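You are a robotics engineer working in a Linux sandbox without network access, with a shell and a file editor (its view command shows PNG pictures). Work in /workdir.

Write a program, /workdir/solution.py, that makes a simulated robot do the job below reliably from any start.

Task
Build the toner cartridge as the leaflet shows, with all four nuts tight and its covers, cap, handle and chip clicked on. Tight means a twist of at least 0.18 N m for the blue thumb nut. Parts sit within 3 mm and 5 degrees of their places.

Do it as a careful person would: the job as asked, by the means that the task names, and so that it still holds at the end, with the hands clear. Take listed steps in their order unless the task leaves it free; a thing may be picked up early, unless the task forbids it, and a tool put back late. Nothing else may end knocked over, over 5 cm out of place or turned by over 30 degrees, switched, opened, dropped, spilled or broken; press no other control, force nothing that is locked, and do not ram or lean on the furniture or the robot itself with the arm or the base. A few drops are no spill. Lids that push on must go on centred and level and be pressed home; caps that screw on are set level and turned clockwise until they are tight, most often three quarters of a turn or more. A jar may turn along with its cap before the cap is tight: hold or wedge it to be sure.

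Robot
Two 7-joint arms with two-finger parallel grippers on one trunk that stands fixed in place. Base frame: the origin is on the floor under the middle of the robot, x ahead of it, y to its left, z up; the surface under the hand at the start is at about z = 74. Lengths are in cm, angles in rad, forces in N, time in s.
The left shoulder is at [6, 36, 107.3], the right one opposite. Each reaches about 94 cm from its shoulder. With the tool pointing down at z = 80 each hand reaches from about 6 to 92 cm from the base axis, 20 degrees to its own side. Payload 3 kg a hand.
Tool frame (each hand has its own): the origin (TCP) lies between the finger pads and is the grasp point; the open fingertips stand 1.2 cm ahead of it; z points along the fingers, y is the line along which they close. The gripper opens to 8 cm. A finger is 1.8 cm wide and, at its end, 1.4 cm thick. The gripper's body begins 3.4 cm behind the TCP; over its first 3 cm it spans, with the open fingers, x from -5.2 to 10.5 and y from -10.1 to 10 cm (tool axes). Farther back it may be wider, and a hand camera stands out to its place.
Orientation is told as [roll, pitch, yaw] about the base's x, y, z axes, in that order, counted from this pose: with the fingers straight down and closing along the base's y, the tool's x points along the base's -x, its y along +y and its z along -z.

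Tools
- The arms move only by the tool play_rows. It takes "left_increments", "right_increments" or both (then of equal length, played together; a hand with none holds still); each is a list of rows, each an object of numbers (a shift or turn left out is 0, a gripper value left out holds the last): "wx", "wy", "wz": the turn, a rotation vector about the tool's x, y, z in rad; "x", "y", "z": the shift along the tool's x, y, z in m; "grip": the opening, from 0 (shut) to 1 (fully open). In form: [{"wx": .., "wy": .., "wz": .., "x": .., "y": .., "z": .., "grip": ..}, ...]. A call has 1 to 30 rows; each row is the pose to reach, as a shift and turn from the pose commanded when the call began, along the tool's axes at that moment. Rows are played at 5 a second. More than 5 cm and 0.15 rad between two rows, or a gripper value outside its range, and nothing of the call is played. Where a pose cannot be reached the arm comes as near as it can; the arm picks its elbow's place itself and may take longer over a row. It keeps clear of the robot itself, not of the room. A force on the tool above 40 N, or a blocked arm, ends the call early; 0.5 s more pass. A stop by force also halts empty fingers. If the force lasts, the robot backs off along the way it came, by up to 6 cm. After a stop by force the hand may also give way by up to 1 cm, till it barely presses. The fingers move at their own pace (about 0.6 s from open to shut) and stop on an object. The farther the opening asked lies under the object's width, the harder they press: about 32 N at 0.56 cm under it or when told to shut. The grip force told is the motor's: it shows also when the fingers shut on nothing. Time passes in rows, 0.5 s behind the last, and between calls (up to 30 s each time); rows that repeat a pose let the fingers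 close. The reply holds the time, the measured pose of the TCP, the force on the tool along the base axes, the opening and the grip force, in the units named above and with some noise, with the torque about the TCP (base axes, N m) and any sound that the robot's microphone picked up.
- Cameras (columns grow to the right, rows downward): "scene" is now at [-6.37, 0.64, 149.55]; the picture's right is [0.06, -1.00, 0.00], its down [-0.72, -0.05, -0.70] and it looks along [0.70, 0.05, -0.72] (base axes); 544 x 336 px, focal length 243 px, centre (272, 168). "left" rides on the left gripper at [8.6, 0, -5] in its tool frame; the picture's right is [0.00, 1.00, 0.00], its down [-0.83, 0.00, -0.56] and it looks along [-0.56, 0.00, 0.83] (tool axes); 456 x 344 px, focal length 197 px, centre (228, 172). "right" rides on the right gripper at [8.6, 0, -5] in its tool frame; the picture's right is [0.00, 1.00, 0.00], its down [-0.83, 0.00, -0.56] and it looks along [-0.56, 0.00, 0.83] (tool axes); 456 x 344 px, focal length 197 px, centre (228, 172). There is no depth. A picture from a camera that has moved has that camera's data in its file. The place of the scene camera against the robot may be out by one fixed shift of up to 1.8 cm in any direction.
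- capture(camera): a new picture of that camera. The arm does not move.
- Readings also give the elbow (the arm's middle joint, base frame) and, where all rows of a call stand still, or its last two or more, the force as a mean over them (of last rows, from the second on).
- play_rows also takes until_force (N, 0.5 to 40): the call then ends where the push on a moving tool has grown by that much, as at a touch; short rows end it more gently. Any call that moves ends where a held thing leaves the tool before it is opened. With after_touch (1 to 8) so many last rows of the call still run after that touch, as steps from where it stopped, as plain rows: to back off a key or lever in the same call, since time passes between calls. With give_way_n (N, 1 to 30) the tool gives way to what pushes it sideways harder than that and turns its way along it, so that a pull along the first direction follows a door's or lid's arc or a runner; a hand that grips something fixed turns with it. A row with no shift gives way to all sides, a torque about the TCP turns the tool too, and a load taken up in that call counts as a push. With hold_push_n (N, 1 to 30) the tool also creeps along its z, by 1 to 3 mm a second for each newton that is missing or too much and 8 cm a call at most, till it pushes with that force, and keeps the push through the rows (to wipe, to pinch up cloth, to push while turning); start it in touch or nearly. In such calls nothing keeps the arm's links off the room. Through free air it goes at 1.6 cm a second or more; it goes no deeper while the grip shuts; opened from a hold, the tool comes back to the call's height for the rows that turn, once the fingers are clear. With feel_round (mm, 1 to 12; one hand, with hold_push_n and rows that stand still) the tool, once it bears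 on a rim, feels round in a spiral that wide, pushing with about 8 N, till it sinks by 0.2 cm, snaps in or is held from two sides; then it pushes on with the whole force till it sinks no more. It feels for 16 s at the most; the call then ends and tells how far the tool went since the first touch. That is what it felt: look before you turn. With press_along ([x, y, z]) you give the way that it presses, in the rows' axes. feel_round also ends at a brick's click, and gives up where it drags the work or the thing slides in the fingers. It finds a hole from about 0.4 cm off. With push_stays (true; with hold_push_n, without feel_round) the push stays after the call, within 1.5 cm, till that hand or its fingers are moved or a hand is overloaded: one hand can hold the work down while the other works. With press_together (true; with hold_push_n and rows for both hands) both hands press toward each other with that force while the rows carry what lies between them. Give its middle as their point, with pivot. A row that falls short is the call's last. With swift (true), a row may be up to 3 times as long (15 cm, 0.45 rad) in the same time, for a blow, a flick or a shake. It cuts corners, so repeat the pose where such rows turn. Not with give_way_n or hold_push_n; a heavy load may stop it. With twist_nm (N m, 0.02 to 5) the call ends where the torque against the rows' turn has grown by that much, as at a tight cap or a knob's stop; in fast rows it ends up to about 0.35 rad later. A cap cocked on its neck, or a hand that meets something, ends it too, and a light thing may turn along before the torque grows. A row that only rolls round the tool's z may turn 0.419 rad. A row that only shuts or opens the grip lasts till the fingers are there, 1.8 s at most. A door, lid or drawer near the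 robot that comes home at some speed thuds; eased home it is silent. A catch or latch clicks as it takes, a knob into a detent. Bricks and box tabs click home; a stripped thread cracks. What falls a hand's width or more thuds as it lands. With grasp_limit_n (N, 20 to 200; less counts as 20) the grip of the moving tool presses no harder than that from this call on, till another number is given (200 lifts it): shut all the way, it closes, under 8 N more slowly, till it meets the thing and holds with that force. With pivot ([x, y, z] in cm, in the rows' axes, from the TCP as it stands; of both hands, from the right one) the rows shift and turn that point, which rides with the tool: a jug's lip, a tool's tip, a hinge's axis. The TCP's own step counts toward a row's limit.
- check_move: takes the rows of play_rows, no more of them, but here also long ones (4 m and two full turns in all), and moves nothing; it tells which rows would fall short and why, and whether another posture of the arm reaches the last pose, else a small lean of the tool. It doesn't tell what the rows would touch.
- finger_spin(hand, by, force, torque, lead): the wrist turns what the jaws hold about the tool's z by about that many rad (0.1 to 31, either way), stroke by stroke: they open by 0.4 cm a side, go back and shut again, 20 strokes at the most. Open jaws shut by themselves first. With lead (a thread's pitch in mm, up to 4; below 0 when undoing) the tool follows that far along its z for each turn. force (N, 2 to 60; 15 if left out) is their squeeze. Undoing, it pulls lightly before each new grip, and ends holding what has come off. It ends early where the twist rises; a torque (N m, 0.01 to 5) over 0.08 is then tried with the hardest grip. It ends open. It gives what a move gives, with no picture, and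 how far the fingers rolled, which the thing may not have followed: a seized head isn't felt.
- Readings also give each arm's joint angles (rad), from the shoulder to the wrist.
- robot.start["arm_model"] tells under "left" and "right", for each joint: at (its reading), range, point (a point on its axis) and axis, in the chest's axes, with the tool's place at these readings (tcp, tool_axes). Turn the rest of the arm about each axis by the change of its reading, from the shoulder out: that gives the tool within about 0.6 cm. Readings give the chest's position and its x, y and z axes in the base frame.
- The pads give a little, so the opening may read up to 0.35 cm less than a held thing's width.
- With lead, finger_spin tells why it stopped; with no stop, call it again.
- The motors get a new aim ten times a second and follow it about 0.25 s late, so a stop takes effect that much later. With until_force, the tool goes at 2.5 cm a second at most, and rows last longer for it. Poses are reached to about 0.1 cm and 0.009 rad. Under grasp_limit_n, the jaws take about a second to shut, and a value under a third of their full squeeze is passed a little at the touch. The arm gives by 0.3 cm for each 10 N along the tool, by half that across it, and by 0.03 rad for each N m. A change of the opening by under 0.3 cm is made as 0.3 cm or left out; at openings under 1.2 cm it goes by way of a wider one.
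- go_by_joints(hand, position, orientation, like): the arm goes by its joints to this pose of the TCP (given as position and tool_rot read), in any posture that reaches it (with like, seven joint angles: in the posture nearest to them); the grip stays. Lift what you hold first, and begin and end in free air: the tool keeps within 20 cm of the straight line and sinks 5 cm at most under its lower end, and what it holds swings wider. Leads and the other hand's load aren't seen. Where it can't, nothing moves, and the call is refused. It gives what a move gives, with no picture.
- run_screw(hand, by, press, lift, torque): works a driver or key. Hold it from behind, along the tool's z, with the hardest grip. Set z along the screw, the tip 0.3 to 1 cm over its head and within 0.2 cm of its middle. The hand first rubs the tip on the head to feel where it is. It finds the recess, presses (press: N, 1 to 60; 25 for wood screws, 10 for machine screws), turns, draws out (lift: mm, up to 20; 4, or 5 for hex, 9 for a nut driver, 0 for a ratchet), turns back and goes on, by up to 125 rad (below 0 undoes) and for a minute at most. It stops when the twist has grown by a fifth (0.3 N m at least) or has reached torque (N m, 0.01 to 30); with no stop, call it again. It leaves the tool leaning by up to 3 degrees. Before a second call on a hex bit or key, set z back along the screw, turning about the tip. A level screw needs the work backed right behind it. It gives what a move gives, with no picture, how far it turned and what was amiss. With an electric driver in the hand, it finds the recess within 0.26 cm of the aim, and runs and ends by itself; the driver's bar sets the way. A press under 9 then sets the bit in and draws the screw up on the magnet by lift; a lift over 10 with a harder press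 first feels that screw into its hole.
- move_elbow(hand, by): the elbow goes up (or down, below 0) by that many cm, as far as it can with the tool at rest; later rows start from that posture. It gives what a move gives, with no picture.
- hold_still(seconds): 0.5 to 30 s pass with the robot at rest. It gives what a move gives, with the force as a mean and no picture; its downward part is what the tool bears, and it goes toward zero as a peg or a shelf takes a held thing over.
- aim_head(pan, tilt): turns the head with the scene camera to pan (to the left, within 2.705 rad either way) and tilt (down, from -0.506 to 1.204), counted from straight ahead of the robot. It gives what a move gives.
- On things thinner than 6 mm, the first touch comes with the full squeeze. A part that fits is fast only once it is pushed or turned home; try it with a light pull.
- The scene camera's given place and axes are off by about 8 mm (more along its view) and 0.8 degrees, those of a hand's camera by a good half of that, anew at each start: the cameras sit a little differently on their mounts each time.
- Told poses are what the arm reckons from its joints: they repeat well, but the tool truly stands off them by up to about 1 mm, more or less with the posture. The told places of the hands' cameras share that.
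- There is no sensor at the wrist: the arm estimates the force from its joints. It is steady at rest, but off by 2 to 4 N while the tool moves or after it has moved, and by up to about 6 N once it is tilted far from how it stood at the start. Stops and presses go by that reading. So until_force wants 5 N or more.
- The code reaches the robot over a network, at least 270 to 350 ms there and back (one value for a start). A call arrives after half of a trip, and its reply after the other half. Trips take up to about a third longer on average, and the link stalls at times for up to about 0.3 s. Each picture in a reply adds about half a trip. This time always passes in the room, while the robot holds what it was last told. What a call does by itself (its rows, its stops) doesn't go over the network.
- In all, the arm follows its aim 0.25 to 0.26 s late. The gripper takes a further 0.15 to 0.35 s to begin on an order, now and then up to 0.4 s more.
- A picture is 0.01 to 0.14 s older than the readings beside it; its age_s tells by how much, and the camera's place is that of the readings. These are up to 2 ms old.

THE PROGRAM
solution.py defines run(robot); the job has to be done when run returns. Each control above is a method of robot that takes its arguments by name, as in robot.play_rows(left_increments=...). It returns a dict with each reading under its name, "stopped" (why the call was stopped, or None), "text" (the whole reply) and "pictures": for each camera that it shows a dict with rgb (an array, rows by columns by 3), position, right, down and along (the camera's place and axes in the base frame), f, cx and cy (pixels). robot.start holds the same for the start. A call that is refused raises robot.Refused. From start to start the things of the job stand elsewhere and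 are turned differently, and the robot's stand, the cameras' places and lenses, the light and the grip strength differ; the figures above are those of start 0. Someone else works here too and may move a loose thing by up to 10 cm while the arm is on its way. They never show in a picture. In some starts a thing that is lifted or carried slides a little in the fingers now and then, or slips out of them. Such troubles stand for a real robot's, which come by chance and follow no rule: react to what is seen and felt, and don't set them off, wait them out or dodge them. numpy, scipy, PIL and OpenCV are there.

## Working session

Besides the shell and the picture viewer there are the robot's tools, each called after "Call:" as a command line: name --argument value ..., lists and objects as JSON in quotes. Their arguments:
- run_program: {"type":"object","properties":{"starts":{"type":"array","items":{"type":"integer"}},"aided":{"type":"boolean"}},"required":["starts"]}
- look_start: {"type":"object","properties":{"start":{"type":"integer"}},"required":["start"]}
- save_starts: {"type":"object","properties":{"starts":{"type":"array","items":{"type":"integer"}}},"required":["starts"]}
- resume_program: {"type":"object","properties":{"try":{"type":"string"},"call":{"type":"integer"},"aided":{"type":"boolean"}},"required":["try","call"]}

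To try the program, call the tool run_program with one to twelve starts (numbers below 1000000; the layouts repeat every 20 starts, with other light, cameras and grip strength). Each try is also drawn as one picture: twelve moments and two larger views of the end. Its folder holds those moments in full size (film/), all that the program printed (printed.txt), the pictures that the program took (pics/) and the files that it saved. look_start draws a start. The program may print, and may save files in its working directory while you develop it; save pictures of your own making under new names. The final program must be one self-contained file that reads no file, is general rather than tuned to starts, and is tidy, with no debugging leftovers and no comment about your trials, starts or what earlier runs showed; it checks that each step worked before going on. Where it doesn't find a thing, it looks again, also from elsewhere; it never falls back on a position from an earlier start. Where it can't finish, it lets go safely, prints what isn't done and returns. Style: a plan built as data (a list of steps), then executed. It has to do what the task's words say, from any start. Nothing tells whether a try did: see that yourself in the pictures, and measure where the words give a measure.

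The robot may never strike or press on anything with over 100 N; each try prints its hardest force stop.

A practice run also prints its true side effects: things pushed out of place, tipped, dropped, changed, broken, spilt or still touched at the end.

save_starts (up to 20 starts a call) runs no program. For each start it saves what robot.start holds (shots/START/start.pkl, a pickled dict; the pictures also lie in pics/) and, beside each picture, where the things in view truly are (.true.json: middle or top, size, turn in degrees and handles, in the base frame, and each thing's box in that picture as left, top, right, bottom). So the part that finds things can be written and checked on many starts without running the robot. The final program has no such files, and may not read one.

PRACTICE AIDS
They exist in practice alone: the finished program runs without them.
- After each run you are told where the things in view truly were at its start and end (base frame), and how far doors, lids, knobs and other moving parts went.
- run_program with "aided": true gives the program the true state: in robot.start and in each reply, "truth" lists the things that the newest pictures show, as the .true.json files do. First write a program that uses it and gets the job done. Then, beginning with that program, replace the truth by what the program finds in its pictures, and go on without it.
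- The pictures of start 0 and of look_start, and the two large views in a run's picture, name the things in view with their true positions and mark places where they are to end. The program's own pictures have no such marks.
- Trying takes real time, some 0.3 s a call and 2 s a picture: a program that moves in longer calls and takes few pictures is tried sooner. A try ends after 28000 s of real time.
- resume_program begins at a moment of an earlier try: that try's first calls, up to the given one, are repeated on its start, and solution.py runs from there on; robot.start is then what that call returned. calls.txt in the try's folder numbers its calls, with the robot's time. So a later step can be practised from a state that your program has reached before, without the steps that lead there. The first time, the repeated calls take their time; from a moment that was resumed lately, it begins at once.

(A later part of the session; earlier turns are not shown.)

```bash
cd /workdir; cat src/60_world.py src/70_planning.py src/80_survey.py
```

```text
# ---------------------------------------------------------------- what stands where

WORK_AREA = grid(np.arange(42, 96, 0.5), np.arange(-66, 70, 0.5))
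STANDING = ("housing", "rack", "tray", "mat")
ANY_LEVEL = (0.3, 1.5, 2.7, 4.0)
CRISP, SEEN, SURE = 0.66, 1.0, 1.35


class Obstacles:
    """The table and the things (shape, pose) that a hand or a part has to keep clear of."""

    def __init__(self, things):
        self.broad = [(shape, inverse(frame)) for shape, frame in things if shape.step > 0.6]
        self.points = np.concatenate([np.zeros((0, 3))] + [
            apply(frame, np.r_[shape.lines[:, :3], shape.skin[:0 if shape.step > 0.6 else None, :3]])
            for shape, frame in things])

    def gap(self, shape, frame):
        """The room around a shape at this pose; of more than 2 cm nothing is told."""
        corners = apply(frame, shape.corners)
        low, high = corners.min(0) - 2, corners.max(0) + 2
        near = self.points[self.points[:, 2] > low[2]]
        near = near[((near > low) & (near < high)).all(1)]
        return min(low[2] + 2 - TABLE, shape.distance(apply(inverse(frame), near)).min(initial=2),
                   *(other.distance(apply(back, corners)).min() for other, back in self.broad))


class World:
    """The robot's two arms, and the things as they were last seen."""

    def __init__(self, robot):
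        self.robot, news = robot, dict(robot.start)
        self.arms = self.left, self.right = [Arm(robot, name, news) for name in ("left", "right")]
        self.standing, self.loose, self.mounted = {}, [], {}

    @property
    def housing(self):
        return self.standing["housing"]

    @property
    def bodies(self):
        return list(self.standing.values()) + self.loose

    def others(self, *but):
        return [(body.shape, body.frame) for body in self.bodies if body not in but]

    def partner(self, arm):
        return self.right if arm is self.left else self.left

    def hand(self, arm):
        return hand_shape(arm.opening), arm.tool

    def assemble(self):
        """Makes the housing's shape that of all that is mounted so far."""
        self.housing.shape = housing_shape()
        for seat, height in self.mounted.items():
            self.housing.shape.add(KINDS[seat.name].shape, shift(z=height) @ seat.frame)

    # ---- moving

    def room_for(self, arm, opening=None):
        """A function that tells the room around the arm's hand, and what it holds, at a pose of the tool."""
        obstacles = Obstacles(self.others(arm.held) + [self.hand(self.partner(arm))])
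        load = [(hand_shape(max(arm.opening, round(opening or 0, 1))), np.eye(4))]
        load += [(arm.held.shape, arm.in_hand)] if arm.held else []
        return lambda tool: min(obstacles.gap(shape, tool @ frame) for shape, frame in load)

    def travel(self, arm, goal, opening=None):
        """Takes the hand up, across and down to the goal, by the lowest way that keeps clear."""
        if arm.pressing:
            arm.back_off()
        room, pace = self.room_for(arm, opening), 3.5 if arm.held else 4.5
        lowest = min(arm.aim[2, 3], goal[2, 3])
        ways = sorted(itertools.product(np.arange(0, 27, 1.5), (0, 8, 18)), key=sum)
        for rise, back in ways:
            up, over = (shift(z=max(lowest + rise - frame[2, 3], 0)) @ frame for frame in (arm.aim, goal))
            corners = [up, shift(-back) @ up, shift(-back) @ over, over] if back else [up, over]
            across = (frame for a, b in zip(corners, corners[1:]) for frame in arm.path(a, b, 3))
            if all(room(frame) > 1.3 for frame in itertools.chain((over, up), across)):
                legs = [(up, 2)] + [(corner, pace) for corner in corners[1:]] + [(goal, 2)]
                return arm.go(legs, opening)
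        raise Trouble(f"there is no free way for the {arm.name} hand")

    def park(self, arm):
        if not alike(arm.aim, arm.home, 2, 0.1):
            self.travel(arm, arm.home)

    # ---- looking

    def look(self, arm):
        data = self.robot.capture(camera=arm.name)["pictures"][arm.name]
        if arm.cast is None:
            arm.cast = colour_cast(data["rgb"])
        hands = [(hand_shape(arm.opening, False), arm.tool), self.hand(self.partner(arm))]
        return Picture(data, arm.name, arm.mount, arm.cast, hands)

    def view(self, arm, target, distance, yaw=0.0, pitch=0.0, aside=0.0):
        """A picture of the target, from as near to the given distance and side as the hand can go."""
        middle = arm.easiest_yaw(pose(target))
        tool = tool_at(target, middle + np.clip(wrap(yaw - middle), -2.4, 2.4), pitch)
        tool, room = tool @ pose(aside * Y - LENS - distance * SIGHT), self.room_for(arm)
        for _ in range(60):
            if arm.spare(tool) < 1.5:
                tool = pose(unit(arm.shoulder - tool[:3, 3])) @ tool
            elif room(tool) < 1.9:
                tool = shift(-0.5, 0, 1) @ tool
        self.travel(arm, tool)
        return self.look(arm)

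    def nearer_arm(self, point):
        return min(self.arms, key=lambda arm: np.linalg.norm(arm.shoulder - point))

    def vacancy(self, body):
        """A function that tells at which poses the body would not lie inside another."""
        solid = [(shape, inverse(frame)) for shape, frame in self.others(body)
                 if (shape.paint == "slate") == (body.shape.paint == "slate")]
        probes = body.shape.middle + np.outer(np.linspace(-0.35, 0.35, 5) * np.ptp(body.shape.corners[:, 0]), X)
        if body.name in STANDING:
            probes[:, 2] = 0.2

        def vacant(frames):
            points = (probes @ frames[:, :3, :3].transpose(0, 2, 1) + frames[:, None, :3, 3]).reshape(-1, 3)
            inside = np.any([np.zeros(len(points))] + [s.distance(apply(back, points)) < 0.08 for s, back in solid], 0)
            return inside.reshape(-1, 5).sum(1) < 2
        return vacant

    def spot(self, pictures, body, spots, levels):
        """The likeliest body like this one that the pictures show over the spots, apart from those already known."""
        kind, others, vacant, leeway = KINDS[body.name], self.others(body), self.vacancy(body), self.leeway(body)
        frames = guesses(pictures, kind, body.shape, spots, levels, vacant)
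        found = pick_out(pictures, body.shape, frames, leeway, others, vacant, level=True)
        if found and body.name not in STANDING:
            found += pick_out(pictures, body.shape, np.array([b.frame for b in found] * 3), leeway, others, vacant)
        best = likeliest(pictures, kind, found, leeway, others)
        return right_way_round(pictures, kind, best, others) if best and not kind.twin else best

    @staticmethod
    def leeway(body):
        """The steps by which a search shifts and turns a guess."""
        if body.name in STANDING:
            return np.array([1.2, 1.2, 0.3, 1e-4, 1e-4, 0.1])
        return KINDS[body.name].play(0.6, min(0.3, 1.0 / body.shape.radius))

    def adopt(self, body, found, enough=SEEN):
        """Takes over the pose of what was found, if that is convincing."""
        if found is None or found.merit < enough:
            return False
        body.frame, body.match, body.rating = found.frame, found.match, found.rating
        if body.name in STANDING:
            body.frame = shift(z=np.clip(found.frame[2, 3], TABLE - 0.15, TABLE + 0.15) - found.frame[2, 3]) @ body.frame
        return True

    def refind(self, pictures, body):
        """Finds a body again, where it was or some way off; returns whether the pictures show it."""
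        kind, others, leeway = KINDS[body.name], self.others(body), self.leeway(body)
        kept = judged(pictures, body.shape, body.frame, 0.3 * leeway, others)
        found = [kept] + pick_out(pictures, body.shape, np.array([body.frame] * 10), leeway, others)
        kept, best = (likeliest(pictures, kind, bodies, 0.5 * leeway, others) for bodies in ([kept], found))
        if body.name in STANDING and max(kept.match, best.match) > CRISP:
            return self.adopt(body, kept if kept.match + 0.05 > best.match else best, 0)
        if kind.small or best.merit < SURE:
            spots = WORK_AREA[np.linalg.norm(WORK_AREA - body.centre[:2], axis=1) < (4 if kept.merit > SEEN else 14)]
            level = body.shape.lowest(body.frame) - TABLE
            levels = ANY_LEVEL if kept.merit < SEEN and body.name not in STANDING else [level]
            best = best_of([best, self.spot(pictures, body, spots, levels)])
        return self.adopt(body, kept if kept.merit + (0.02 if kind.small else 0.1) > best.merit else best)

    def search(self, body):
        """Looks for a body all over the table, beginning where it was last seen."""
        places = sorted(grid([56, 74], [-40, -14, 12, 38], [TABLE]), key=lambda p: np.linalg.norm(p - body.centre))
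        levels = [KINDS[body.name].level] if body.name in STANDING else ANY_LEVEL
        for place in [np.r_[body.centre[:2], TABLE]] + places:
            arm = self.nearer_arm(place)
            self.park(self.partner(arm))
            pictures = [self.view(arm, place, 27, 0, 0.3, aside) for aside in (-6, 6)]
            spots = WORK_AREA[np.abs(WORK_AREA - place[:2]).max(1) < 22]
            if self.adopt(body, self.spot(pictures, body, spots, levels)):
                return
        raise Trouble(f"the {body.name} is nowhere to be seen")

    def check_hold(self, picture, arm):
        """Finds how the held part sits in the fingers; it can only have slid or turned between the pads."""
        part, kind, closing = arm.held, KINDS[arm.held.name], np.abs(arm.in_hand[1, :3]) > 0.7
        others, pads = self.others(part), np.c_[grid([-0.6, 0, 0.6], [0], [-0.3, 0.3, 0.9]), np.ones(9)]

        def gripped(frames):
            points = (inverse(frames) @ arm.tool @ pads.T).transpose(0, 2, 1)[..., :3]
            gaps = part.shape.distance(points.reshape(-1, 3)).reshape(len(frames), -1).min(1)
            return gaps < part.shape.distance(apply(inverse(arm.in_hand), pads[:, :3])).min().clip(0) + 0.3

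        def play(slide, turn):
            return kind.play(np.where(closing, 0.02, slide), np.where(closing, turn, 0.004))

        best = kept = judged([picture], part.shape, part.frame, play(0.1, 0.02), others)
        for slide in (0.4, 1.2):
            if best.merit < SURE or slide < 1:
                frames = np.array([part.frame] * 16)
                best = best_of([best] + pick_out([picture], part.shape, frames, play(slide, slide / 3), others, gripped))
        if not self.adopt(part, best, max(SEEN, kept.merit + 0.15)):
            self.adopt(part, kept, 0)
        arm.in_hand = inverse(arm.tool) @ part.frame


# ---------------------------------------------------------------- choosing arm, grip and place

@dataclass(eq=False)
class Seat:
    """Where a part belongs, in the housing's frame, and how it gets there.

    stops: the heights above the seat at which it is lined up on its way down. release: the height
    at which it is let go or pressed. rest: the height at which it then stays. presses: points on
    the part where fingertips may press it home; only parts that click on have them.
    """
    name: str
    frame: np.ndarray
    stops: tuple
    release: float
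    rest: float = 0.0
    presses: tuple = ()


@dataclass(eq=False)
class Station:
    """The poses that a part may have at one end of a move, and what the hand has to mind there."""
    frames: np.ndarray
    obstacles: Obstacles
    taking: bool = False
    floors: np.ndarray = TABLE
    steepest: float = 1.1
    costs: np.ndarray = 0.0


@dataclass(eq=False)
class Move:
    """An arm, a grip, and the part's pose at each station."""
    arm: Arm
    grip: Grip
    frames: list
    cost: float
    to_seat: bool = False

    def tool(self, station=0):
        return self.frames[station] @ self.grip.frame


def crowding(gap):
    """What it costs to have so little room."""
    return np.where(gap > 0.04, 1.2 * np.clip(1 - gap / 0.5, 0, 1) ** 2 + 0.3 * np.clip(1 - gap / 1.5, 0, 1), np.inf)


def best_move(arm, grips, stations):
    """The cheapest move of one arm. Room is the slowest to reckon, so it is guessed until a choice hangs on it."""
    strains, costs = [], []
    for station in stations:
        tools = station.frames[:, None] @ np.array([grip.frame for grip in grips])
        strain = arm.strain(tools, station.steepest) + np.reshape(station.costs, (-1, 1))
        guess = strain + 0.25 + crowding(hand_shape(3.0).lowest(tools) - np.reshape(station.floors, (-1, 1)))
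        usable = np.isfinite(guess).any(0)
        grips = list(itertools.compress(grips, usable))
        strains, costs = ([table[:, usable] for table in tables] for tables in (strains + [strain], costs + [guess]))
        if not grips:
            return None
    totals = np.array([grip.cost for grip in grips]) + sum(cost.min(0) for cost in costs)
    checked, best = set(), None
    for _ in range(600):
        g = totals.argmin()
        if totals[g] >= (best.cost if best else np.inf):
            break
        grip, rows = grips[g], [cost[:, g].argmin() for cost in costs]
        for end, (station, row) in enumerate(zip(stations, rows)):
            if (end, row, g) not in checked:
                checked.add((end, row, g))
                hand = hand_shape(round(grip.to_take if station.taking else grip.to_leave, 1))
                gap = station.obstacles.gap(hand, station.frames[row] @ grip.frame)
                costs[end][row, g] = strains[end][row, g] + crowding(gap)
        total = grip.cost + sum(cost[row, g] for cost, row in zip(costs, rows))
        if total < (best.cost if best else np.inf):
            best = Move(arm, grip, [station.frames[row] for station, row in zip(stations, rows)], total)
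        totals[g] = grip.cost + sum(cost[:, g].min() for cost in costs)
    return best


def choose(arms, grips, *stations):
    """The cheapest move of any of the arms; None if nothing will do."""
    return min(filter(None, (best_move(arm, grips, stations) for arm in arms)), key=lambda m: m.cost, default=None)


def taking(world, part, frame):
    kind = KINDS[part.name]
    obstacles = Obstacles(world.others(part) + [(part.shape, frame)])
    return Station(kind.same_as(frame), obstacles, True, part.shape.lowest(frame) if kind.small else TABLE)


def leaving(world, part, frames, steepest=1.1, costs=0.0):
    floors = part.shape.lowest(frames) - 0.1 if KINDS[part.name].small else TABLE
    return Station(frames, Obstacles(world.others(part)), False, floors, steepest, costs)


def seating(world, part, seat):
    kind = KINDS[part.name]
    frames = kind.same_as(world.housing.frame @ shift(z=seat.release) @ seat.frame)
    return leaving(world, part, frames, 0.35 if kind.small else 0.65)


def free_spots(world, part):
    """Places on the plates with room to set down a small part."""
    spots = np.concatenate([apply(plate.frame, grid(*[spaced(2 - size, size - 2, 2.5) for size in plate.shape.corners.max(0)[:2]], [PLATE]))
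                            for plate in world.standing.values() if plate.shape.paint == "slate"])
    points = Obstacles(world.others(part)).points
    room = cKDTree(points[points[:, 2] > TABLE + PLATE + 0.3, :2]).query(spots[:, :2])[0] - part.shape.radius
    merit = np.minimum(room, 6) - 0.1 * np.linalg.norm(spots - part.centre, axis=1) - 100 * (room < 1.5)
    chosen = []
    for spot in spots[np.argsort(-merit)[:(merit > -50).sum()]]:
        if len(chosen) < 8 and all(math.dist(spot, other) > 5 for other in chosen):
            chosen.append(spot)
    return np.reshape(chosen, (-1, 3))


def berths(world, part, upright=True):
    """Places where a part can be set down in order to be taken anew, and what each costs.

    A small part may be let go a little tilted, and falls upright; or it is laid with its top toward
    the robot, where there is room for the hand to lean that sets it up.
    """
    kind = KINDS[part.name]
    if kind.small:
        tilts = [UPRIGHT, X * 0.26, X * -0.26, X * 0.39, X * -0.39, Y * 0.26, Y * -0.26]
        if upright:
            turns = [(yaw, tilt, tilt) for yaw in np.arange(12) * math.pi / 6 for tilt in tilts]
        else:
            turns = [(yaw - side * HALF, X * side * HALF + tilt, tilt)
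                     for yaw in (-0.3, 0, 0.3) for side in (-1, 1) for tilt in tilts[:3]]
        lying = np.array([flat(0, 0, 0.1, yaw) @ kind.lying(rest) for yaw, rest, _ in turns])
        frames = pose(free_spots(world, part))[:, None] @ lying
        costs = [np.linalg.norm(tilt) for *_, tilt in turns] + 0.15 * RANDOM.random(frames.shape[:2])
        return frames.reshape(-1, 4, 4), costs.ravel()
    places = [world.housing.frame @ shift(x, 0, WALL) for x in (0.3, -3)]
    if kind.round_axis is None:
        tray, slack = world.standing["tray"].frame, max(kind.shape.radius - 8.5, 0)
        places += [tray @ shift(x, y, RAIL) for x in {0, -slack} for y in (10, 7, 4, 1, -2, -5)]
    frames = [place @ flat(0, 0, 0.1, yaw) @ kind.lying(UPRIGHT) for place in places for yaw in (0, math.pi)]
    obstacles = Obstacles(world.others(part))
    frames = np.reshape([f for f in frames if obstacles.gap(part.shape, shift(z=0.8) @ f) > 0.7], (-1, 4, 4))
    return frames, np.zeros(len(frames))


def route(world, part, seat):
    """The next move of a part: to its seat if one hold will do, else to a berth from which it can go on."""
    kind, home, here = KINDS[part.name], seating(world, part, seat), taking(world, part, part.frame)
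    move = choose(world.arms, kind.grips, here, home)
    if move:
        move.to_seat = True
        return move
    frames, costs = berths(world, part)
    for _ in range(8):
        move = choose(world.arms, kind.grips, here, leaving(world, part, frames, costs=costs)) if len(frames) else None
        if not move:
            break
        left = pose(move.frames[1][:3, 3]) @ shift(z=-0.1) @ spin(Z * heading(move.frames[1]))
        if choose(world.arms, kind.grips, taking(world, part, left), home):
            return move
        other = ~alike(frames, move.frames[1], 1.5, 4 if kind.small else 1)
        frames, costs = frames[other], costs[other]
    frames, costs = berths(world, part, upright=False)
    if kind.small and len(frames):
        costs = costs + 5 * alike(frames, part.frame, 4, 0.6)
        return choose(world.arms, kind.grips, here, leaving(world, part, frames, costs=costs))
    return None


# ---------------------------------------------------------------- the first look round

LOADS = {"rack": ("drum", "supply", "developer", "charge", "auger"),
         "tray": ("guard", "metering", "lid", "bar", "bar"),
         "mat": ("cap", "handle", "nut", "nut", "nut", "nut", "chip")}


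def unplaced(name, near=(68, 0, TABLE)):
    return Body(KINDS[name].shape, pose(near), name=name)


def calibrate(world, pictures, bodies, reaches):
    """Finds how the hand cameras really sit, from several views of the same bodies."""
    for body in bodies:
        body.play = 0.2 * world.leeway(body) * np.r_[1, 1, 1, np.abs(body.frame[2, :3]) + 1e-3]
        if body.name in STANDING:
            body.frame, body.play = flat(*body.frame[:2, 3], TABLE, heading(body.frame)), (1, 1, 1e-4, 1e-4, 1e-4, 0.1)
    mounts = {arm.name: np.repeat((0.6, 0.01), 3) for arm in world.arms}
    corrections = fit(pictures, bodies, world.others(*bodies), mounts, reaches)
    for arm in world.arms:
        arm.mount = arm.mount @ corrections[arm.name]


def find_leaflet(world, pictures):
    """The leaflet leans back behind the housing; its foot is where the table turns white."""
    x, y = world.housing.frame[:2, 3]
    xs = x + np.arange(8, 26, 0.2)
    points = grid(xs, y + np.arange(-10, 10, 0.5), [TABLE])
    shown = np.array([p.shows(points, world.others()) for p in pictures])
    white = np.array([p.sample(p.project(points), p.evidence(0.7)[..., PAINTS.index("white")]) for p in pictures])
    counts, whites = (values.sum(0).reshape(len(xs), -1).sum(1) for values in (shown, shown * white))
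    foot = xs[np.cumsum(0.2 * counts - whites).argmax()]
    return Body(leaflet_shape(), shift(foot, y, TABLE) @ spin(Y * math.pi / 6), name="leaflet")


def find_part(world, pictures, name, plate):
    """Finds a part on or beside its plate. A roller is likeliest to lie right across the rack."""
    body, kind, found = unplaced(name), KINDS[name], []
    if kind.round_axis == 0:
        frames = plate.frame @ pose(grid([0], np.arange(-12, 12, 0.1), [2.6]))
        frames = frames[world.vacancy(body)(frames)]
        best = frames[rating(pictures, body.shape, frames).argmax()]
        found = [judged(pictures, body.shape, best, kind.play(0.1, 0.01), world.others())]
    if not world.adopt(body, best_of(found), 0.9):
        offsets = apply(inverse(plate.frame), np.c_[WORK_AREA, np.full(len(WORK_AREA), TABLE)])[:, :2]
        spots = WORK_AREA[(np.abs(offsets) < plate.shape.corners.max(0)[:2] + 5).all(1)]
        if not world.adopt(body, world.spot(pictures, body, spots, [kind.level])):
            return
    world.loose.append(body)


def survey(world):
    """Finds the housing, the plates and the parts on them."""
    left, right = world.arms
    wide = [world.view(right, (68, -16, TABLE), 37, 0, 0.4), world.view(left, (68, 27, TABLE), 37, 0, 0.4)]
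    for name in ("housing", "rack", "tray", "mat"):
        body = unplaced(name)
        found = [world.spot([picture], body, WORK_AREA, [KINDS[name].level]) for picture in wide]
        if not world.adopt(body, best_of(found), 0.8):
            world.search(body)
        world.standing[name] = body
    housing, rack, tray, mat = world.standing.values()
    middle = (housing.centre + mat.centre) / 2
    views = {"rack": [wide[1], world.view(left, rack.centre, 28, 0.7, 0.4)],
             "mat": wide + [world.view(right, middle, 28, 1.1, 0.4)],
             "tray": [wide[0], world.view(right, tray.centre, 28, -0.7, 0.4)]}
    views["mat"].append(world.view(left, middle, 28, -1.1, 0.4))
    pictures = views["mat"] + [views["rack"][1], views["tray"][1]]
    calibrate(world, pictures, [rack, tray, mat], (14, 10, 7, 5, 3))
    world.refind(views["mat"][2:], housing)
    calibrate(world, pictures, world.bodies, (3, 2, 1.5))
    known, world.standing["leaflet"] = world.bodies, find_leaflet(world, views["mat"])
    for plate, names in LOADS.items():
        for name in names:
            find_part(world, views[plate], name, world.standing[plate])
    calibrate(world, pictures, known + world.loose, (2, 1.5))
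```

```bash
cd /workdir; cat src/85_skills.py src/90_plan.py; cat dbg.py
```

```text
# ---------------------------------------------------------------- taking, setting down, pressing

ATTEMPTS = 9
NUDGES = ((0, 0), (0.1, 0), (-0.1, 0), (0, 0.1), (0, -0.1))


def examine(world, arm, part, tool):
    """Looks closely at a part from two sides of a tool pose, and at the housing if the part is on it."""
    world.park(world.partner(arm))
    distance, pitch = (16, 0.1) if KINDS[part.name].small else (20, 0.4)
    pictures = [world.view(arm, part.centre, distance, arm.yaw(tool), pitch, aside) for aside in (-5.5, 5.5)]
    if part is not world.housing and math.dist(part.centre, world.housing.centre) < 17:
        world.refind(pictures, world.housing)
    return world.refind(pictures, part)


def take(world, part, move):
    """Closes the fingers on the part."""
    arm, tool = move.arm, move.tool()
    world.travel(arm, tool @ shift(z=-2.5), move.grip.to_take)
    arm.settle(tool @ shift(z=-2.5))
    if arm.feel(tool, 0.5, 8) and not alike(arm.tool, tool, 0.3, 0.05):
        arm.back_off(4)
        arm.shunned.append(tool)
        raise Trouble(f"the fingers met something on their way to the {part.name}")
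    arm.shut()
    if abs(arm.opening + 0.1 - move.grip.width) > 0.35:
        arm.open(move.grip.to_take)
        arm.back_off()
        raise Trouble(f"the fingers did not close on the {part.name}")
    arm.held, arm.move, arm.in_hand = part, move, inverse(move.grip.frame)
    part.frame = arm.tool @ arm.in_hand


def let_go(arm):
    arm.open(arm.move.grip.to_leave)
    arm.back_off()


def place_held(arm, station):
    """The best of a station's poses for the part as it now sits in the hand, or None."""
    move = choose([arm], [Grip(inverse(arm.in_hand), arm.move.grip.width, 0.0)], station)
    return move and move.frames[0]


def set_down(world, arm, wanted):
    """Sets the held part down where wanted or, if that can no longer be done, on some berth."""
    part = arm.held
    frames, costs = berths(world, part)
    station = leaving(world, part, np.r_[[wanted], frames], costs=np.r_[-2, costs])
    goal = place_held(arm, station)
    if goal is not None:
        world.travel(arm, shift(z=2) @ goal @ inverse(arm.in_hand))
        world.check_hold(world.look(arm), arm)
        goal = place_held(arm, station)
    if goal is not None:
        world.travel(arm, shift(z=2) @ goal @ inverse(arm.in_hand))
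        arm.settle(shift(z=2) @ goal @ inverse(arm.in_hand))
    depth = 2 if goal is not None else part.shape.lowest(part.frame) - TABLE
    arm.feel(shift(z=-depth) @ arm.aim, 0.5, 7)
    let_go(arm)


def push(arm):
    """Presses straight down, harder and harder, until something clicks; returns whether it did."""
    clicks = arm.clicks
    for _ in range(9):
        clicked = arm.clicks > clicks
        stopped = arm.play(arm.path(arm.aim, shift(z=-0.25) @ arm.aim, 0.13))
        if clicked or stopped or arm.reading("ft_force")[2] > 30:
            break
    arm.play([shift(z=0.05) @ arm.tool] * 2)
    return arm.clicks > clicks


def stance(world, arms, tools, opening, extra=()):
    """The best of some tool poses, given in the housing's frame with their costs, for a hand that holds nothing."""
    grips = [Grip(tool, opening - 1.4, cost) for tool, cost in tools]
    return choose(arms, grips, Station(world.housing.frame[None], Obstacles(world.others() + list(extra)), True))


def fingertips_over(points, yaws):
    """Poses of a tool whose fingertips hang just over one of the points."""
    return [(flat(*point) @ shift(z=0.6) @ spin(Z * yaw) @ spin(Y * pitch) @ shift(z=TIP) @ DOWNWARD, 0.1 * i)
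            for i, point in enumerate(points) for yaw in yaws for pitch in (-0.3, -0.15, 0, 0.15, 0.3)]


def press_home(world, seat):
    """Presses a part that lies on its seat with the closed fingertips; returns whether it clicked."""
    clicked = False
    for points in seat.presses:
        move = stance(world, world.arms, fingertips_over(apply(seat.frame, points), np.arange(8) * math.pi / 4), 0.0)
        if move:
            world.park(world.partner(move.arm))
            world.travel(move.arm, shift(z=1) @ move.tool(), 0.0)
            clicks = move.arm.clicks
            move.arm.feel(shift(z=-0.7) @ move.tool(), 0.3, 7)
            push(move.arm)
            clicked |= move.arm.clicks > clicks
            move.arm.back_off()
    return clicked


# ---------------------------------------------------------------- mounting a part

def take_bearings(world, arm):
    """Looks at the held part and at the housing."""
    picture = world.look(arm)
    world.check_hold(picture, arm)
    if not world.refind([picture], world.housing):
        world.search(world.housing)
        return False
    return True


def put_on(world, arm, seat, nudge):
    """Lines the held part up over its seat and lowers it; returns whether it went all the way."""
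    part, kind = arm.held, KINDS[seat.name]

    def tool_for(height):
        goal = place_held(arm, seating(world, part, seat))
        if goal is None:
            raise Trouble(f"the {part.name} can't be mounted as it is held")
        return shift(*nudge, height - seat.release) @ goal @ inverse(arm.in_hand)

    for _ in range(3):
        world.park(world.partner(arm))
        world.travel(arm, tool_for(seat.stops[0] + 2))
        if take_bearings(world, arm) and alike(arm.tool, tool_for(seat.stops[0] + 2), 1.5, 0.15):
            break
    for height, below in zip(seat.stops, seat.stops[1:] + (seat.release,)):
        for _ in range(3):
            arm.settle(tool_for(height), 1.0)
            take_bearings(world, arm)
            if alike(arm.tool, tool_for(height), 0.15, 0.015):
                break
        arm.settle(tool_for(height), 1.0)
        before = arm.in_hand
        arm.feel(tool_for(below), 0.3, 7)
        world.check_hold(world.look(arm), arm)
        distance, angle = kind.off(part.frame, world.housing.frame @ shift(z=below) @ seat.frame)
        if distance > 0.35 or kind.off(before, arm.in_hand)[1] > (0.15 if kind.small else 0.04):
            arm.go([(shift(z=seat.stops[0] + 1 - below) @ arm.tool, 1.0)])
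            return False
    return True


def is_on(world, part, seat):
    distance, angle = KINDS[part.name].off(part.frame, world.housing.frame @ shift(z=seat.rest) @ seat.frame)
    return distance < 0.3 and angle < (0.2 if KINDS[part.name].small else 0.06)


def next_part(world, seat):
    """The handiest loose part of the kind that the seat takes."""
    parts = [part for part in world.loose if part.name == seat.name]
    if not parts:
        parts = [unplaced(seat.name)]
        world.search(parts[0])
        world.loose += parts
    goal = world.housing.frame @ seat.frame
    return min(parts, key=lambda part: math.dist(part.centre, goal[:3, 3]) + 30 * slant(part.frame))


def recover(world):
    """Sets down what a hand still holds, and takes the hands off the work."""
    for arm in world.arms:
        for _ in range(2):
            with contextlib.suppress(Trouble):
                if arm.held:
                    set_down(world, arm, shift(z=0.1) @ arm.move.frames[0])
                elif arm.pressing:
                    arm.back_off()


def mount(world, seat):
    """Brings a part to its seat, by as many moves as it takes, and makes sure that it sits there."""
    part, nudges = next_part(world, seat), itertools.cycle(NUDGES)
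    arm, clicked = None, False
    for _ in range(ATTEMPTS):
        try:
            move = None if arm and is_on(world, part, seat) else route(world, part, seat)
            arm = move.arm if move else arm or world.nearer_arm(part.centre)
            if not examine(world, arm, part, move.tool() if move else arm.tool):
                world.search(part)
                continue
            if is_on(world, part, seat):
                world.loose.remove(part)
                world.mounted[seat] = seat.rest
                world.assemble()
                if seat.presses and not clicked and not press_home(world, seat):
                    break
                return
            move = route(world, part, seat)
            if move is None:
                raise Trouble(f"no hand can move the {part.name} on")
            if move.arm is not arm:
                continue
            take(world, part, move)
            if not move.to_seat:
                set_down(world, arm, move.frames[1])
                continue
            clicks = arm.clicks
            if not any(put_on(world, arm, seat, next(nudges)) for _ in range(4)):
                raise Trouble(f"the {part.name} would not go on")
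            clicked = bool(seat.presses) and (arm.clicks > clicks or push(arm))
            let_go(arm)
            part.frame = world.housing.frame @ shift(z=seat.rest) @ seat.frame
        except Trouble as trouble:
            print(f"  {trouble}")
            recover(world)
    raise Trouble(f"the {part.name} is not home")


def draw_near(world, easy=72.0, farthest=3.8):
    """Slides the housing toward the robot if it stands at the end of the arms' reach."""
    housing = world.housing
    things = Obstacles([(body.shape, body.frame) for body in world.bodies if body is not housing]).points
    for _ in range(3):
        ways = [way for way in np.arange(0, min(housing.frame[0, 3] - easy, farthest), 0.2)
                if housing.shape.distance(apply(inverse(shift(-way) @ housing.frame), things)).min() > 1.2]
        move = choose(world.arms, KINDS["housing"].grips, taking(world, housing, housing.frame))
        if not move or max(ways, default=0) < 1:
            return
        with contextlib.suppress(Trouble):
            if not examine(world, move.arm, housing, move.tool()):
                world.search(housing)
            elif alike(housing.frame, move.frames[0], 1.0, 0.05):
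                move.frames[0] = housing.frame
                take(world, housing, move)
                move.arm.feel(shift(-max(ways)) @ move.arm.aim, 0.5, 15)
                let_go(move.arm)
                return


# ---------------------------------------------------------------- tightening a nut

STROKE, LEAD, NUT_OPENING, NUT_HOLD = 4.9, 0.1, 3.3, 2.0
SWEEP = Shape(step=1.0).rod((0, 0, 0), 2, (3, 30), 11.5)


def hold_down(world, arm, turning):
    """Presses on the bearing bar of the arm's side, so that the housing does not turn with a nut."""
    points = [(x, 13.3 * arm.side, END_WALL + 0.8) for x in (2, 0.5, -5.5)]
    tools = fingertips_over(points, np.array([0, -0.3, 0.3]) - arm.side * HALF)
    for looked in (False, True):
        move = stance(world, [arm], tools, 0.0, [(SWEEP, pose(turning))])
        if move is None:
            return
        world.travel(arm, shift(z=0 if looked else 5) @ move.tool(), 0.0)
        if not looked and not world.refind([world.look(arm)], world.housing):
            return
    arm.play([arm.aim] * 10, hold_push_n=15, push_stays=True)
    arm.pressing = True


def stroke(arm):
    """Turns the held nut as far as the wrist goes and takes it anew; returns whether the twist stopped it."""
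    turn = [{"wz": STROKE * i / 12, "z": 0.0015 * i / 12} for i in range(1, 13)]
    back = [{"wz": STROKE * i / 12} for i in range(11, -1, -1)]
    rows = turn + [turn[-1], {**turn[-1], "grip": NUT_OPENING / 8}] + back + [{}, {"grip": 0.0}]
    return bool(arm.rows(rows, twist_nm=0.45))


def twist_borne(arm):
    """Turns on in small steps, and gives the mean torque that the nut then bears."""
    torques = []
    for _ in range(9):
        arm.play([arm.aim @ spin(Z * 0.1)])
        torques.append(arm.reading("moment")[2])
    return np.mean(torques[2:])


def screw_down(world, arm, seat):
    """Runs a nut down its stud until it slips in the fingers; returns whether it came to that."""
    def start():
        centre = apply(world.housing.frame @ seat.frame, Z * NUT_HOLD)
        return tool_at(centre, arm.easiest_yaw(pose(centre)) + STROKE / 2)

    def take_hold():
        arm.settle(start())
        arm.shut()
        if abs(arm.opening - 2.5) > 0.3:
            raise Trouble("the fingers did not close on the nut")

    world.travel(arm, shift(z=4) @ start(), NUT_OPENING + 0.5)
    before = start()
    if not world.refind([world.look(arm)], world.housing) or not alike(before, start(), 1.0, 0.2):
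        raise Trouble("the housing is not where it was")
    arm.settle(shift(z=2) @ start())
    if arm.feel(start(), 0.5, 8):
        raise Trouble("the fingers met something on their way to the nut")
    take_hold()
    expected = 2 * math.pi * world.mounted[seat] / LEAD / STROKE
    for strokes in range(1, 15):
        stopped = stroke(arm)
        if stopped:
            arm.open(NUT_OPENING)
            take_hold()
        if stopped or strokes > expected:
            if twist_borne(arm) > 0.14:
                return True
            arm.open(NUT_OPENING)
            take_hold()
    return False


def height_on_stud(world, arm, seat):
    """How far above its seat the pictures show a nut."""
    height = world.mounted.pop(seat)
    world.assemble()
    nut = Body(KINDS["nut"].shape, world.housing.frame @ shift(z=height) @ seat.frame, name="nut")
    pictures = [world.view(arm, nut.centre, 15, arm.yaw(arm.tool), aside=aside) for aside in (-4, 4)]
    world.refind(pictures, world.housing)
    heights = np.arange(-0.1, 1.0, 0.03)
    frames = world.housing.frame @ pose(np.outer(heights, Z)) @ seat.frame
    world.mounted[seat] = max(heights[rating(pictures, nut.shape, frames).argmax()], 0.0)
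    world.assemble()
    return world.mounted[seat]


def tighten(world, seat):
    """Screws down the nut that waits on this stud, while the other hand holds the housing."""
    for _ in range(4):
        stud = apply(world.housing.frame @ seat.frame, Z * NUT_HOLD)
        arms = sorted(world.arms, key=lambda arm: -arm.side * seat.frame[1, 3])
        arm = next((arm for arm in arms if arm.spare(tool_at(stud)) > 0.3), None)
        if arm is None:
            break
        try:
            other = world.partner(arm)
            if arm is not arms[0]:
                world.park(other)
            elif not other.pressing:
                world.park(arm)
                hold_down(world, other, stud)
            if not other.pressing:
                world.park(other)
            try:
                tight = screw_down(world, arm, seat)
            finally:
                arm.open(NUT_OPENING)
                arm.back_off()
            if height_on_stud(world, arm, seat) < 0.2 and tight:
                return
        except Trouble as trouble:
            print(f"  {trouble}")
            recover(world)
            world.search(world.housing)
    raise Trouble("the nut is not tight")


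# ---------------------------------------------------------------- the plan

def roller_seat(name):
    """There is no room for fingers beside a seated roller: it is let go in the mouth of its slots."""
    x, bottom = SLOTS[name]
    mouth = END_WALL + 0.03 - bottom
    return Seat(name, flat(x, 0, bottom + 0.3, -HALF), (mouth + 0.5,), mouth)


def bar_seat(y):
    return Seat("bar", shift(0.31, y, END_WALL), (2.45, 1.15), 0.15)


def nut_seat(y):
    return Seat("nut", shift(STUD_X, y, 4.2 if abs(y) < 10 else 4.6), (1.6,), 0.75, rest=0.62)


LID = Seat("lid", flat(HOPPER_X, 0, 3.2, -HALF), (0.8,), 0.1,
           presses=([(0, 0, 0.8)], [(-6, -0.3, 0.8)], [(6, -0.3, 0.8)]))
METERING = Seat("metering", flat(STUD_X, 0, WALL, -HALF), (2.2,), 0.25)
NUTS = [nut_seat(y) for y in (-6.2, -13.3, 6.2, 13.3)]
GUARD = Seat("guard", flat(5.21, 0, WALL, -HALF), (0.8,), 0.12,
             presses=([(0, 2.0, 0.26)], [(-6.5, 2.0, 0.26)], [(6.5, 2.0, 0.26)]))
CHIP = Seat("chip", flat(-8.73, 9.53, 1.53, -HALF), (1.15,), 0.12, presses=([(0, -0.3, 1.48), (0, -0.6, 1.48)],))
HANDLE = Seat("handle", flat(HOPPER_X, 0, 4.0, -HALF), (1.15,), 0.12, presses=([(0, 0, 2.75)],))
CAP = Seat("cap", shift(HOPPER_X, -8.8, 4.0), (1.2,), 0.12, presses=([(0, 0, 1.42)],))

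PLAN = [
    ("find the parts", survey),
    ("set the housing within reach", draw_near),
    ("lay in the auger", mount, roller_seat("auger")),
    ("lay in the supply roller", mount, roller_seat("supply")),
    ("lay in the developer roller", mount, roller_seat("developer")),
    ("lay in the charge roller", mount, roller_seat("charge")),
    ("lay in the drum", mount, roller_seat("drum")),
    ("put on the left bearing bar", mount, bar_seat(13.3)),
    ("put on the right bearing bar", mount, bar_seat(-13.3)),
    ("click on the hopper lid", mount, LID),
    ("put on the metering bar", mount, METERING),
    *[(f"put on nut {i}", mount, seat) for i, seat in enumerate(NUTS, 1)],
    *[(f"tighten nut {i}", tighten, seat) for i, seat in enumerate(NUTS, 1)],
    ("click on the drum guard", mount, GUARD),
    ("click on the chip", mount, CHIP),
    ("click on the handle", mount, HANDLE),
    ("click on the cap", mount, CAP),
]


def run(robot):
    world = World(robot)
    for done, (title, skill, *arguments) in enumerate(PLAN):
        try:
            skill(world, *arguments)
        except (Trouble, robot.Refused) as trouble:
            print(f"Stopped: {trouble}. Not done: {'; '.join(step[0] for step in PLAN[done:])}.")
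            break
        print(f"Done: {title}.")
    recover(world)
    for arm in world.arms:
        with contextlib.suppress(Trouble):
            world.park(arm)
# ---- debugging tail (development only)
import pickle as _pk, time as _time, base64 as _b64, traceback as _tb
_STATE = None
_ONLY = None
_NM=dict(housing='housing',auger='auger',supply='supply',developer='developer',charge='charge',drum='imaging',bar='bearing',lid='lid',metering='metering',guard='guard',nut='nut',cap='cap',chip='chip',handle='handle')
class _Spy:
    def __init__(s,r):
        s._r,s.start,s.Refused=r,dict(r.start),r.Refused;s.n=0;s.truth=r.start.get('truth') or [];s.clock=r.start.get('clock',0);s.events=[];s.joints=[];s.f=open('log.txt','w');s.depth=0
    def log(s,*a):
        print(f'[{s.n} {s.clock:.0f}]'+' '*s.depth,*a,file=s.f,flush=True)
    def __getattr__(s,name):
        f=getattr(s._r,name)
        def g(**k):
            try: r=f(**k)
            except s.Refused as e: s.log('REFUSED',name,e);s.n+=1;raise
            s.n+=1;s.clock=r.get('clock',s.clock)
            if r.get('truth'): s.truth=r['truth']
            if name!='capture':
                h=k.get('hand') or ('left' if 'left_increments' in k else 'right');o={q:v for q,v in k.items() if 'incr' not in q}
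                F=np.array(r[h+'_ft_force']);odd=[q for q in r if 'out of reach' in q]
                s.joints.append((s.n,h,r[h+'_joint angles'],r[h+'_position'],r[h+'_tool_rot']))
                if odd: s.log('  q',r[h+'_joint angles'])
                if r['stopped'] or r.get('heard') or odd or o or np.abs(F).max()>7 or s.verbose:
                    s.log('  .',h[0],o,'at',_r(r[h+'_position']),'F',_r(F,1),'M',_r(r[h+'_moment']),'op',r[h+'_opening'],r[h+'_finger_force'],r['stopped'] or '',r.get('heard') or '',[(q,r[q]) for q in odd] or '')
            return r
        return g
    verbose=False
def _r(v,n=2): return np.round(np.asarray(v,float),n).tolist()
def _err(b):
    c=[np.array(q['centre']) for q in _R.truth if _NM.get(b.name,'#') in q['name']]
    return _r(min((b.centre-x for x in c),key=np.linalg.norm)) if c else ''
def _seats(): return [s[2] for s in PLAN if s[1] is mount]
def _snap(w):
    return dict(standing=[(b.name,b.frame) for b in w.standing.values()],loose=[(b.name,b.frame) for b in w.loose],
        mounted=[(_seats().index(s),h) for s,h in w.mounted.items()],
        arms=[dict(mount=a.mount,cast=a.cast,aim=a.aim,pressing=a.pressing,in_hand=a.in_hand,tool=a.tool,opening=a.opening,held=w.bodies.index(a.held) if a.held else None) for a in w.arms])
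def _restore(w,d):
    mk=lambda n,f:Body(leaflet_shape() if n=='leaflet' else KINDS[n].shape,f,name=n)
    w.standing={n:mk(n,f) for n,f in d['standing']};w.loose=[mk(n,f) for n,f in d['loose']]
    w.mounted={_seats()[i]:h for i,h in d['mounted']}
    if w.mounted: w.assemble()
    for a,q in zip(w.arms,d['arms']):
        a.mount,a.cast,a.aim,a.pressing,a.in_hand=q['mount'],q['cast'],q['aim'],q['pressing'],q['in_hand']
        a.held=None if q['held'] is None else w.bodies[q['held']]
def _pics(ps): return [dict(call=p.call,name=p.name,camera=p.camera,cast=p.cast,hands=p.hinfo) for p in ps]
def _wrap(owner,name,after=None,before=None):
    f=owner[name] if isinstance(owner,dict) else getattr(owner,name)
    def g(*a,**k):
        b=before(*a,**k) if before else None;_R.depth+=1;t=_time.process_time()
        try: x=f(*a,**k)
        except Trouble as e: _R.depth-=1;_R.log(name,'TROUBLE',e);raise
        _R.depth-=1
        m=after(x,b,*a,**k) if after else x
        if m is not None: _R.log(name,m,f'cpu{_time.process_time()-t:.1f}' if _time.process_time()-t>1.5 else '')
        return x
    if isinstance(owner,dict): owner[name]=g
    else: setattr(owner,name,g)
def _ev(kind,w,ps,b):
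    e=dict(i=len(_R.events),kind=kind,n=_R.n,snap=_snap(w),pics=_pics(ps),body=w.bodies.index(b) if b in w.bodies else None,name=b.name,before=b.frame,truth=_R.truth);_R.events.append(e);return e
def _moved(x,e,b):
    e['after']=b.frame;d=twist(inverse(e['before'])@b.frame)
    return f"#{e['i']} {b.name} {x} {b.match:.2f}/{b.rating:.2f} d{_r(d[:3])}{_r(d[3:],3)} at{_r(b.centre)} slant{slant(b.frame):.2f} err{_err(b)}"
def _look(x,b,w,arm):
    x.call=_R.n;x.hinfo=[(arm.opening,arm.tool),(w.partner(arm).opening,w.partner(arm).tool)]
def _mv(m): return m and f"{m.arm.name} seat={m.to_seat} c{m.cost:.2f} w{m.grip.width} lean{[round(float(math.pi-slant(m.tool(i))),2) for i in range(len(m.frames))]} tool{_r(m.tool()[:3,3])} to{_r(m.frames[-1][:3,3])}"
def _rel(w,arm,seat):
    p=arm.held
    return p and _r(twist(inverse(w.housing.frame@seat.frame)@p.frame)[:3])
def _patch():
    G=globals()
    _wrap(World,'look',_look)
    _wrap(World,'refind',lambda x,e,w,ps,b:_moved(x,e,b),lambda w,ps,b:_ev('refind',w,ps,b))
    _wrap(World,'check_hold',lambda x,e,w,p,a:_moved('',e,a.held),lambda w,p,a:_ev('hold',w,[p],a.held))
    _wrap(World,'search',lambda x,e,w,b:f'{b.name} {b.merit:.2f} {_r(b.centre)} err{_err(b)}')
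    _wrap(World,'travel');_wrap(Arm,'go')
    _wrap(G,'route',lambda x,b,*a:_mv(x) or 'None');_wrap(G,'stance',lambda x,b,*a,**k:_mv(x) or 'None')
    _wrap(G,'take',lambda x,b,w,p,m:f"op {m.arm.reading('opening')} f {m.arm.reading('finger_force')}")
    _wrap(G,'put_on',lambda x,b,w,arm,seat,*a:f'{x} rel{_rel(w,arm,seat)}')
    def loud(*a,**k): _R.verbose=True
    def quiet(x,*a,**k): _R.verbose=False;return x
    for n in ('push','twist_borne'): _wrap(G,n,quiet,loud)
    for n in ('set_down','press_home','screw_down','height_on_stud','is_on','hold_down'): _wrap(G,n,lambda x,*a,**k:str(x))
def run(robot):
    global _R
    _R=_Spy(robot);first,last=0,99
    _R.start.setdefault('arm_model',{h:{'point':[[6,y,0]]} for h,y in(('left',36),('right',-36))})
    world=World(_R);_patch()
    if _STATE:
        d=_pk.loads(_b64.b64decode(_STATE));_restore(world,d['snap']);first,last=d['first'],d['last'];_R.n=d['call'];_R.log('resumed')
        for t in d.get('skip',()): pass
    states={};stop=False
    for done,(title,skill,*arguments) in list(enumerate(PLAN))[first:last+1]:
        if _ONLY and done>1 and done not in _ONLY(world.housing.frame[0,3],world.housing.frame[1,3]): continue
        _R.log(f'===== {done} {title}');states[done]=dict(call=_R.n,snap=_snap(world));_pk.dump(states,open('states.pkl','wb'));t=_R.clock
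        try: skill(world,*arguments)
        except (Trouble,robot.Refused) as e: print('STOP',done,title,e);_R.log('STOP',e);recover(world);stop=not _ONLY
        except Exception: print(_tb.format_exc()[-900:]);_R.log(_tb.format_exc());stop=not _ONLY
        finally: _pk.dump(_R.events,open('events.pkl','wb'));_pk.dump(_R.joints,open('joints.pkl','wb'))
        if stop: break
        if done==0: _R.log('; '.join(f'{b.name} {b.merit:.2f} {_err(b)}' for b in world.bodies),'leaflet',_r(world.standing['leaflet'].frame[:3,3]))
    else: print('END',_R.clock)
    states[done+1]=dict(call=_R.n,snap=_snap(world));_pk.dump(states,open('states.pkl','wb'))
    recover(world)
    for arm in world.arms:
        with contextlib.suppress(Trouble): world.park(arm)
    _R.f.close()
```

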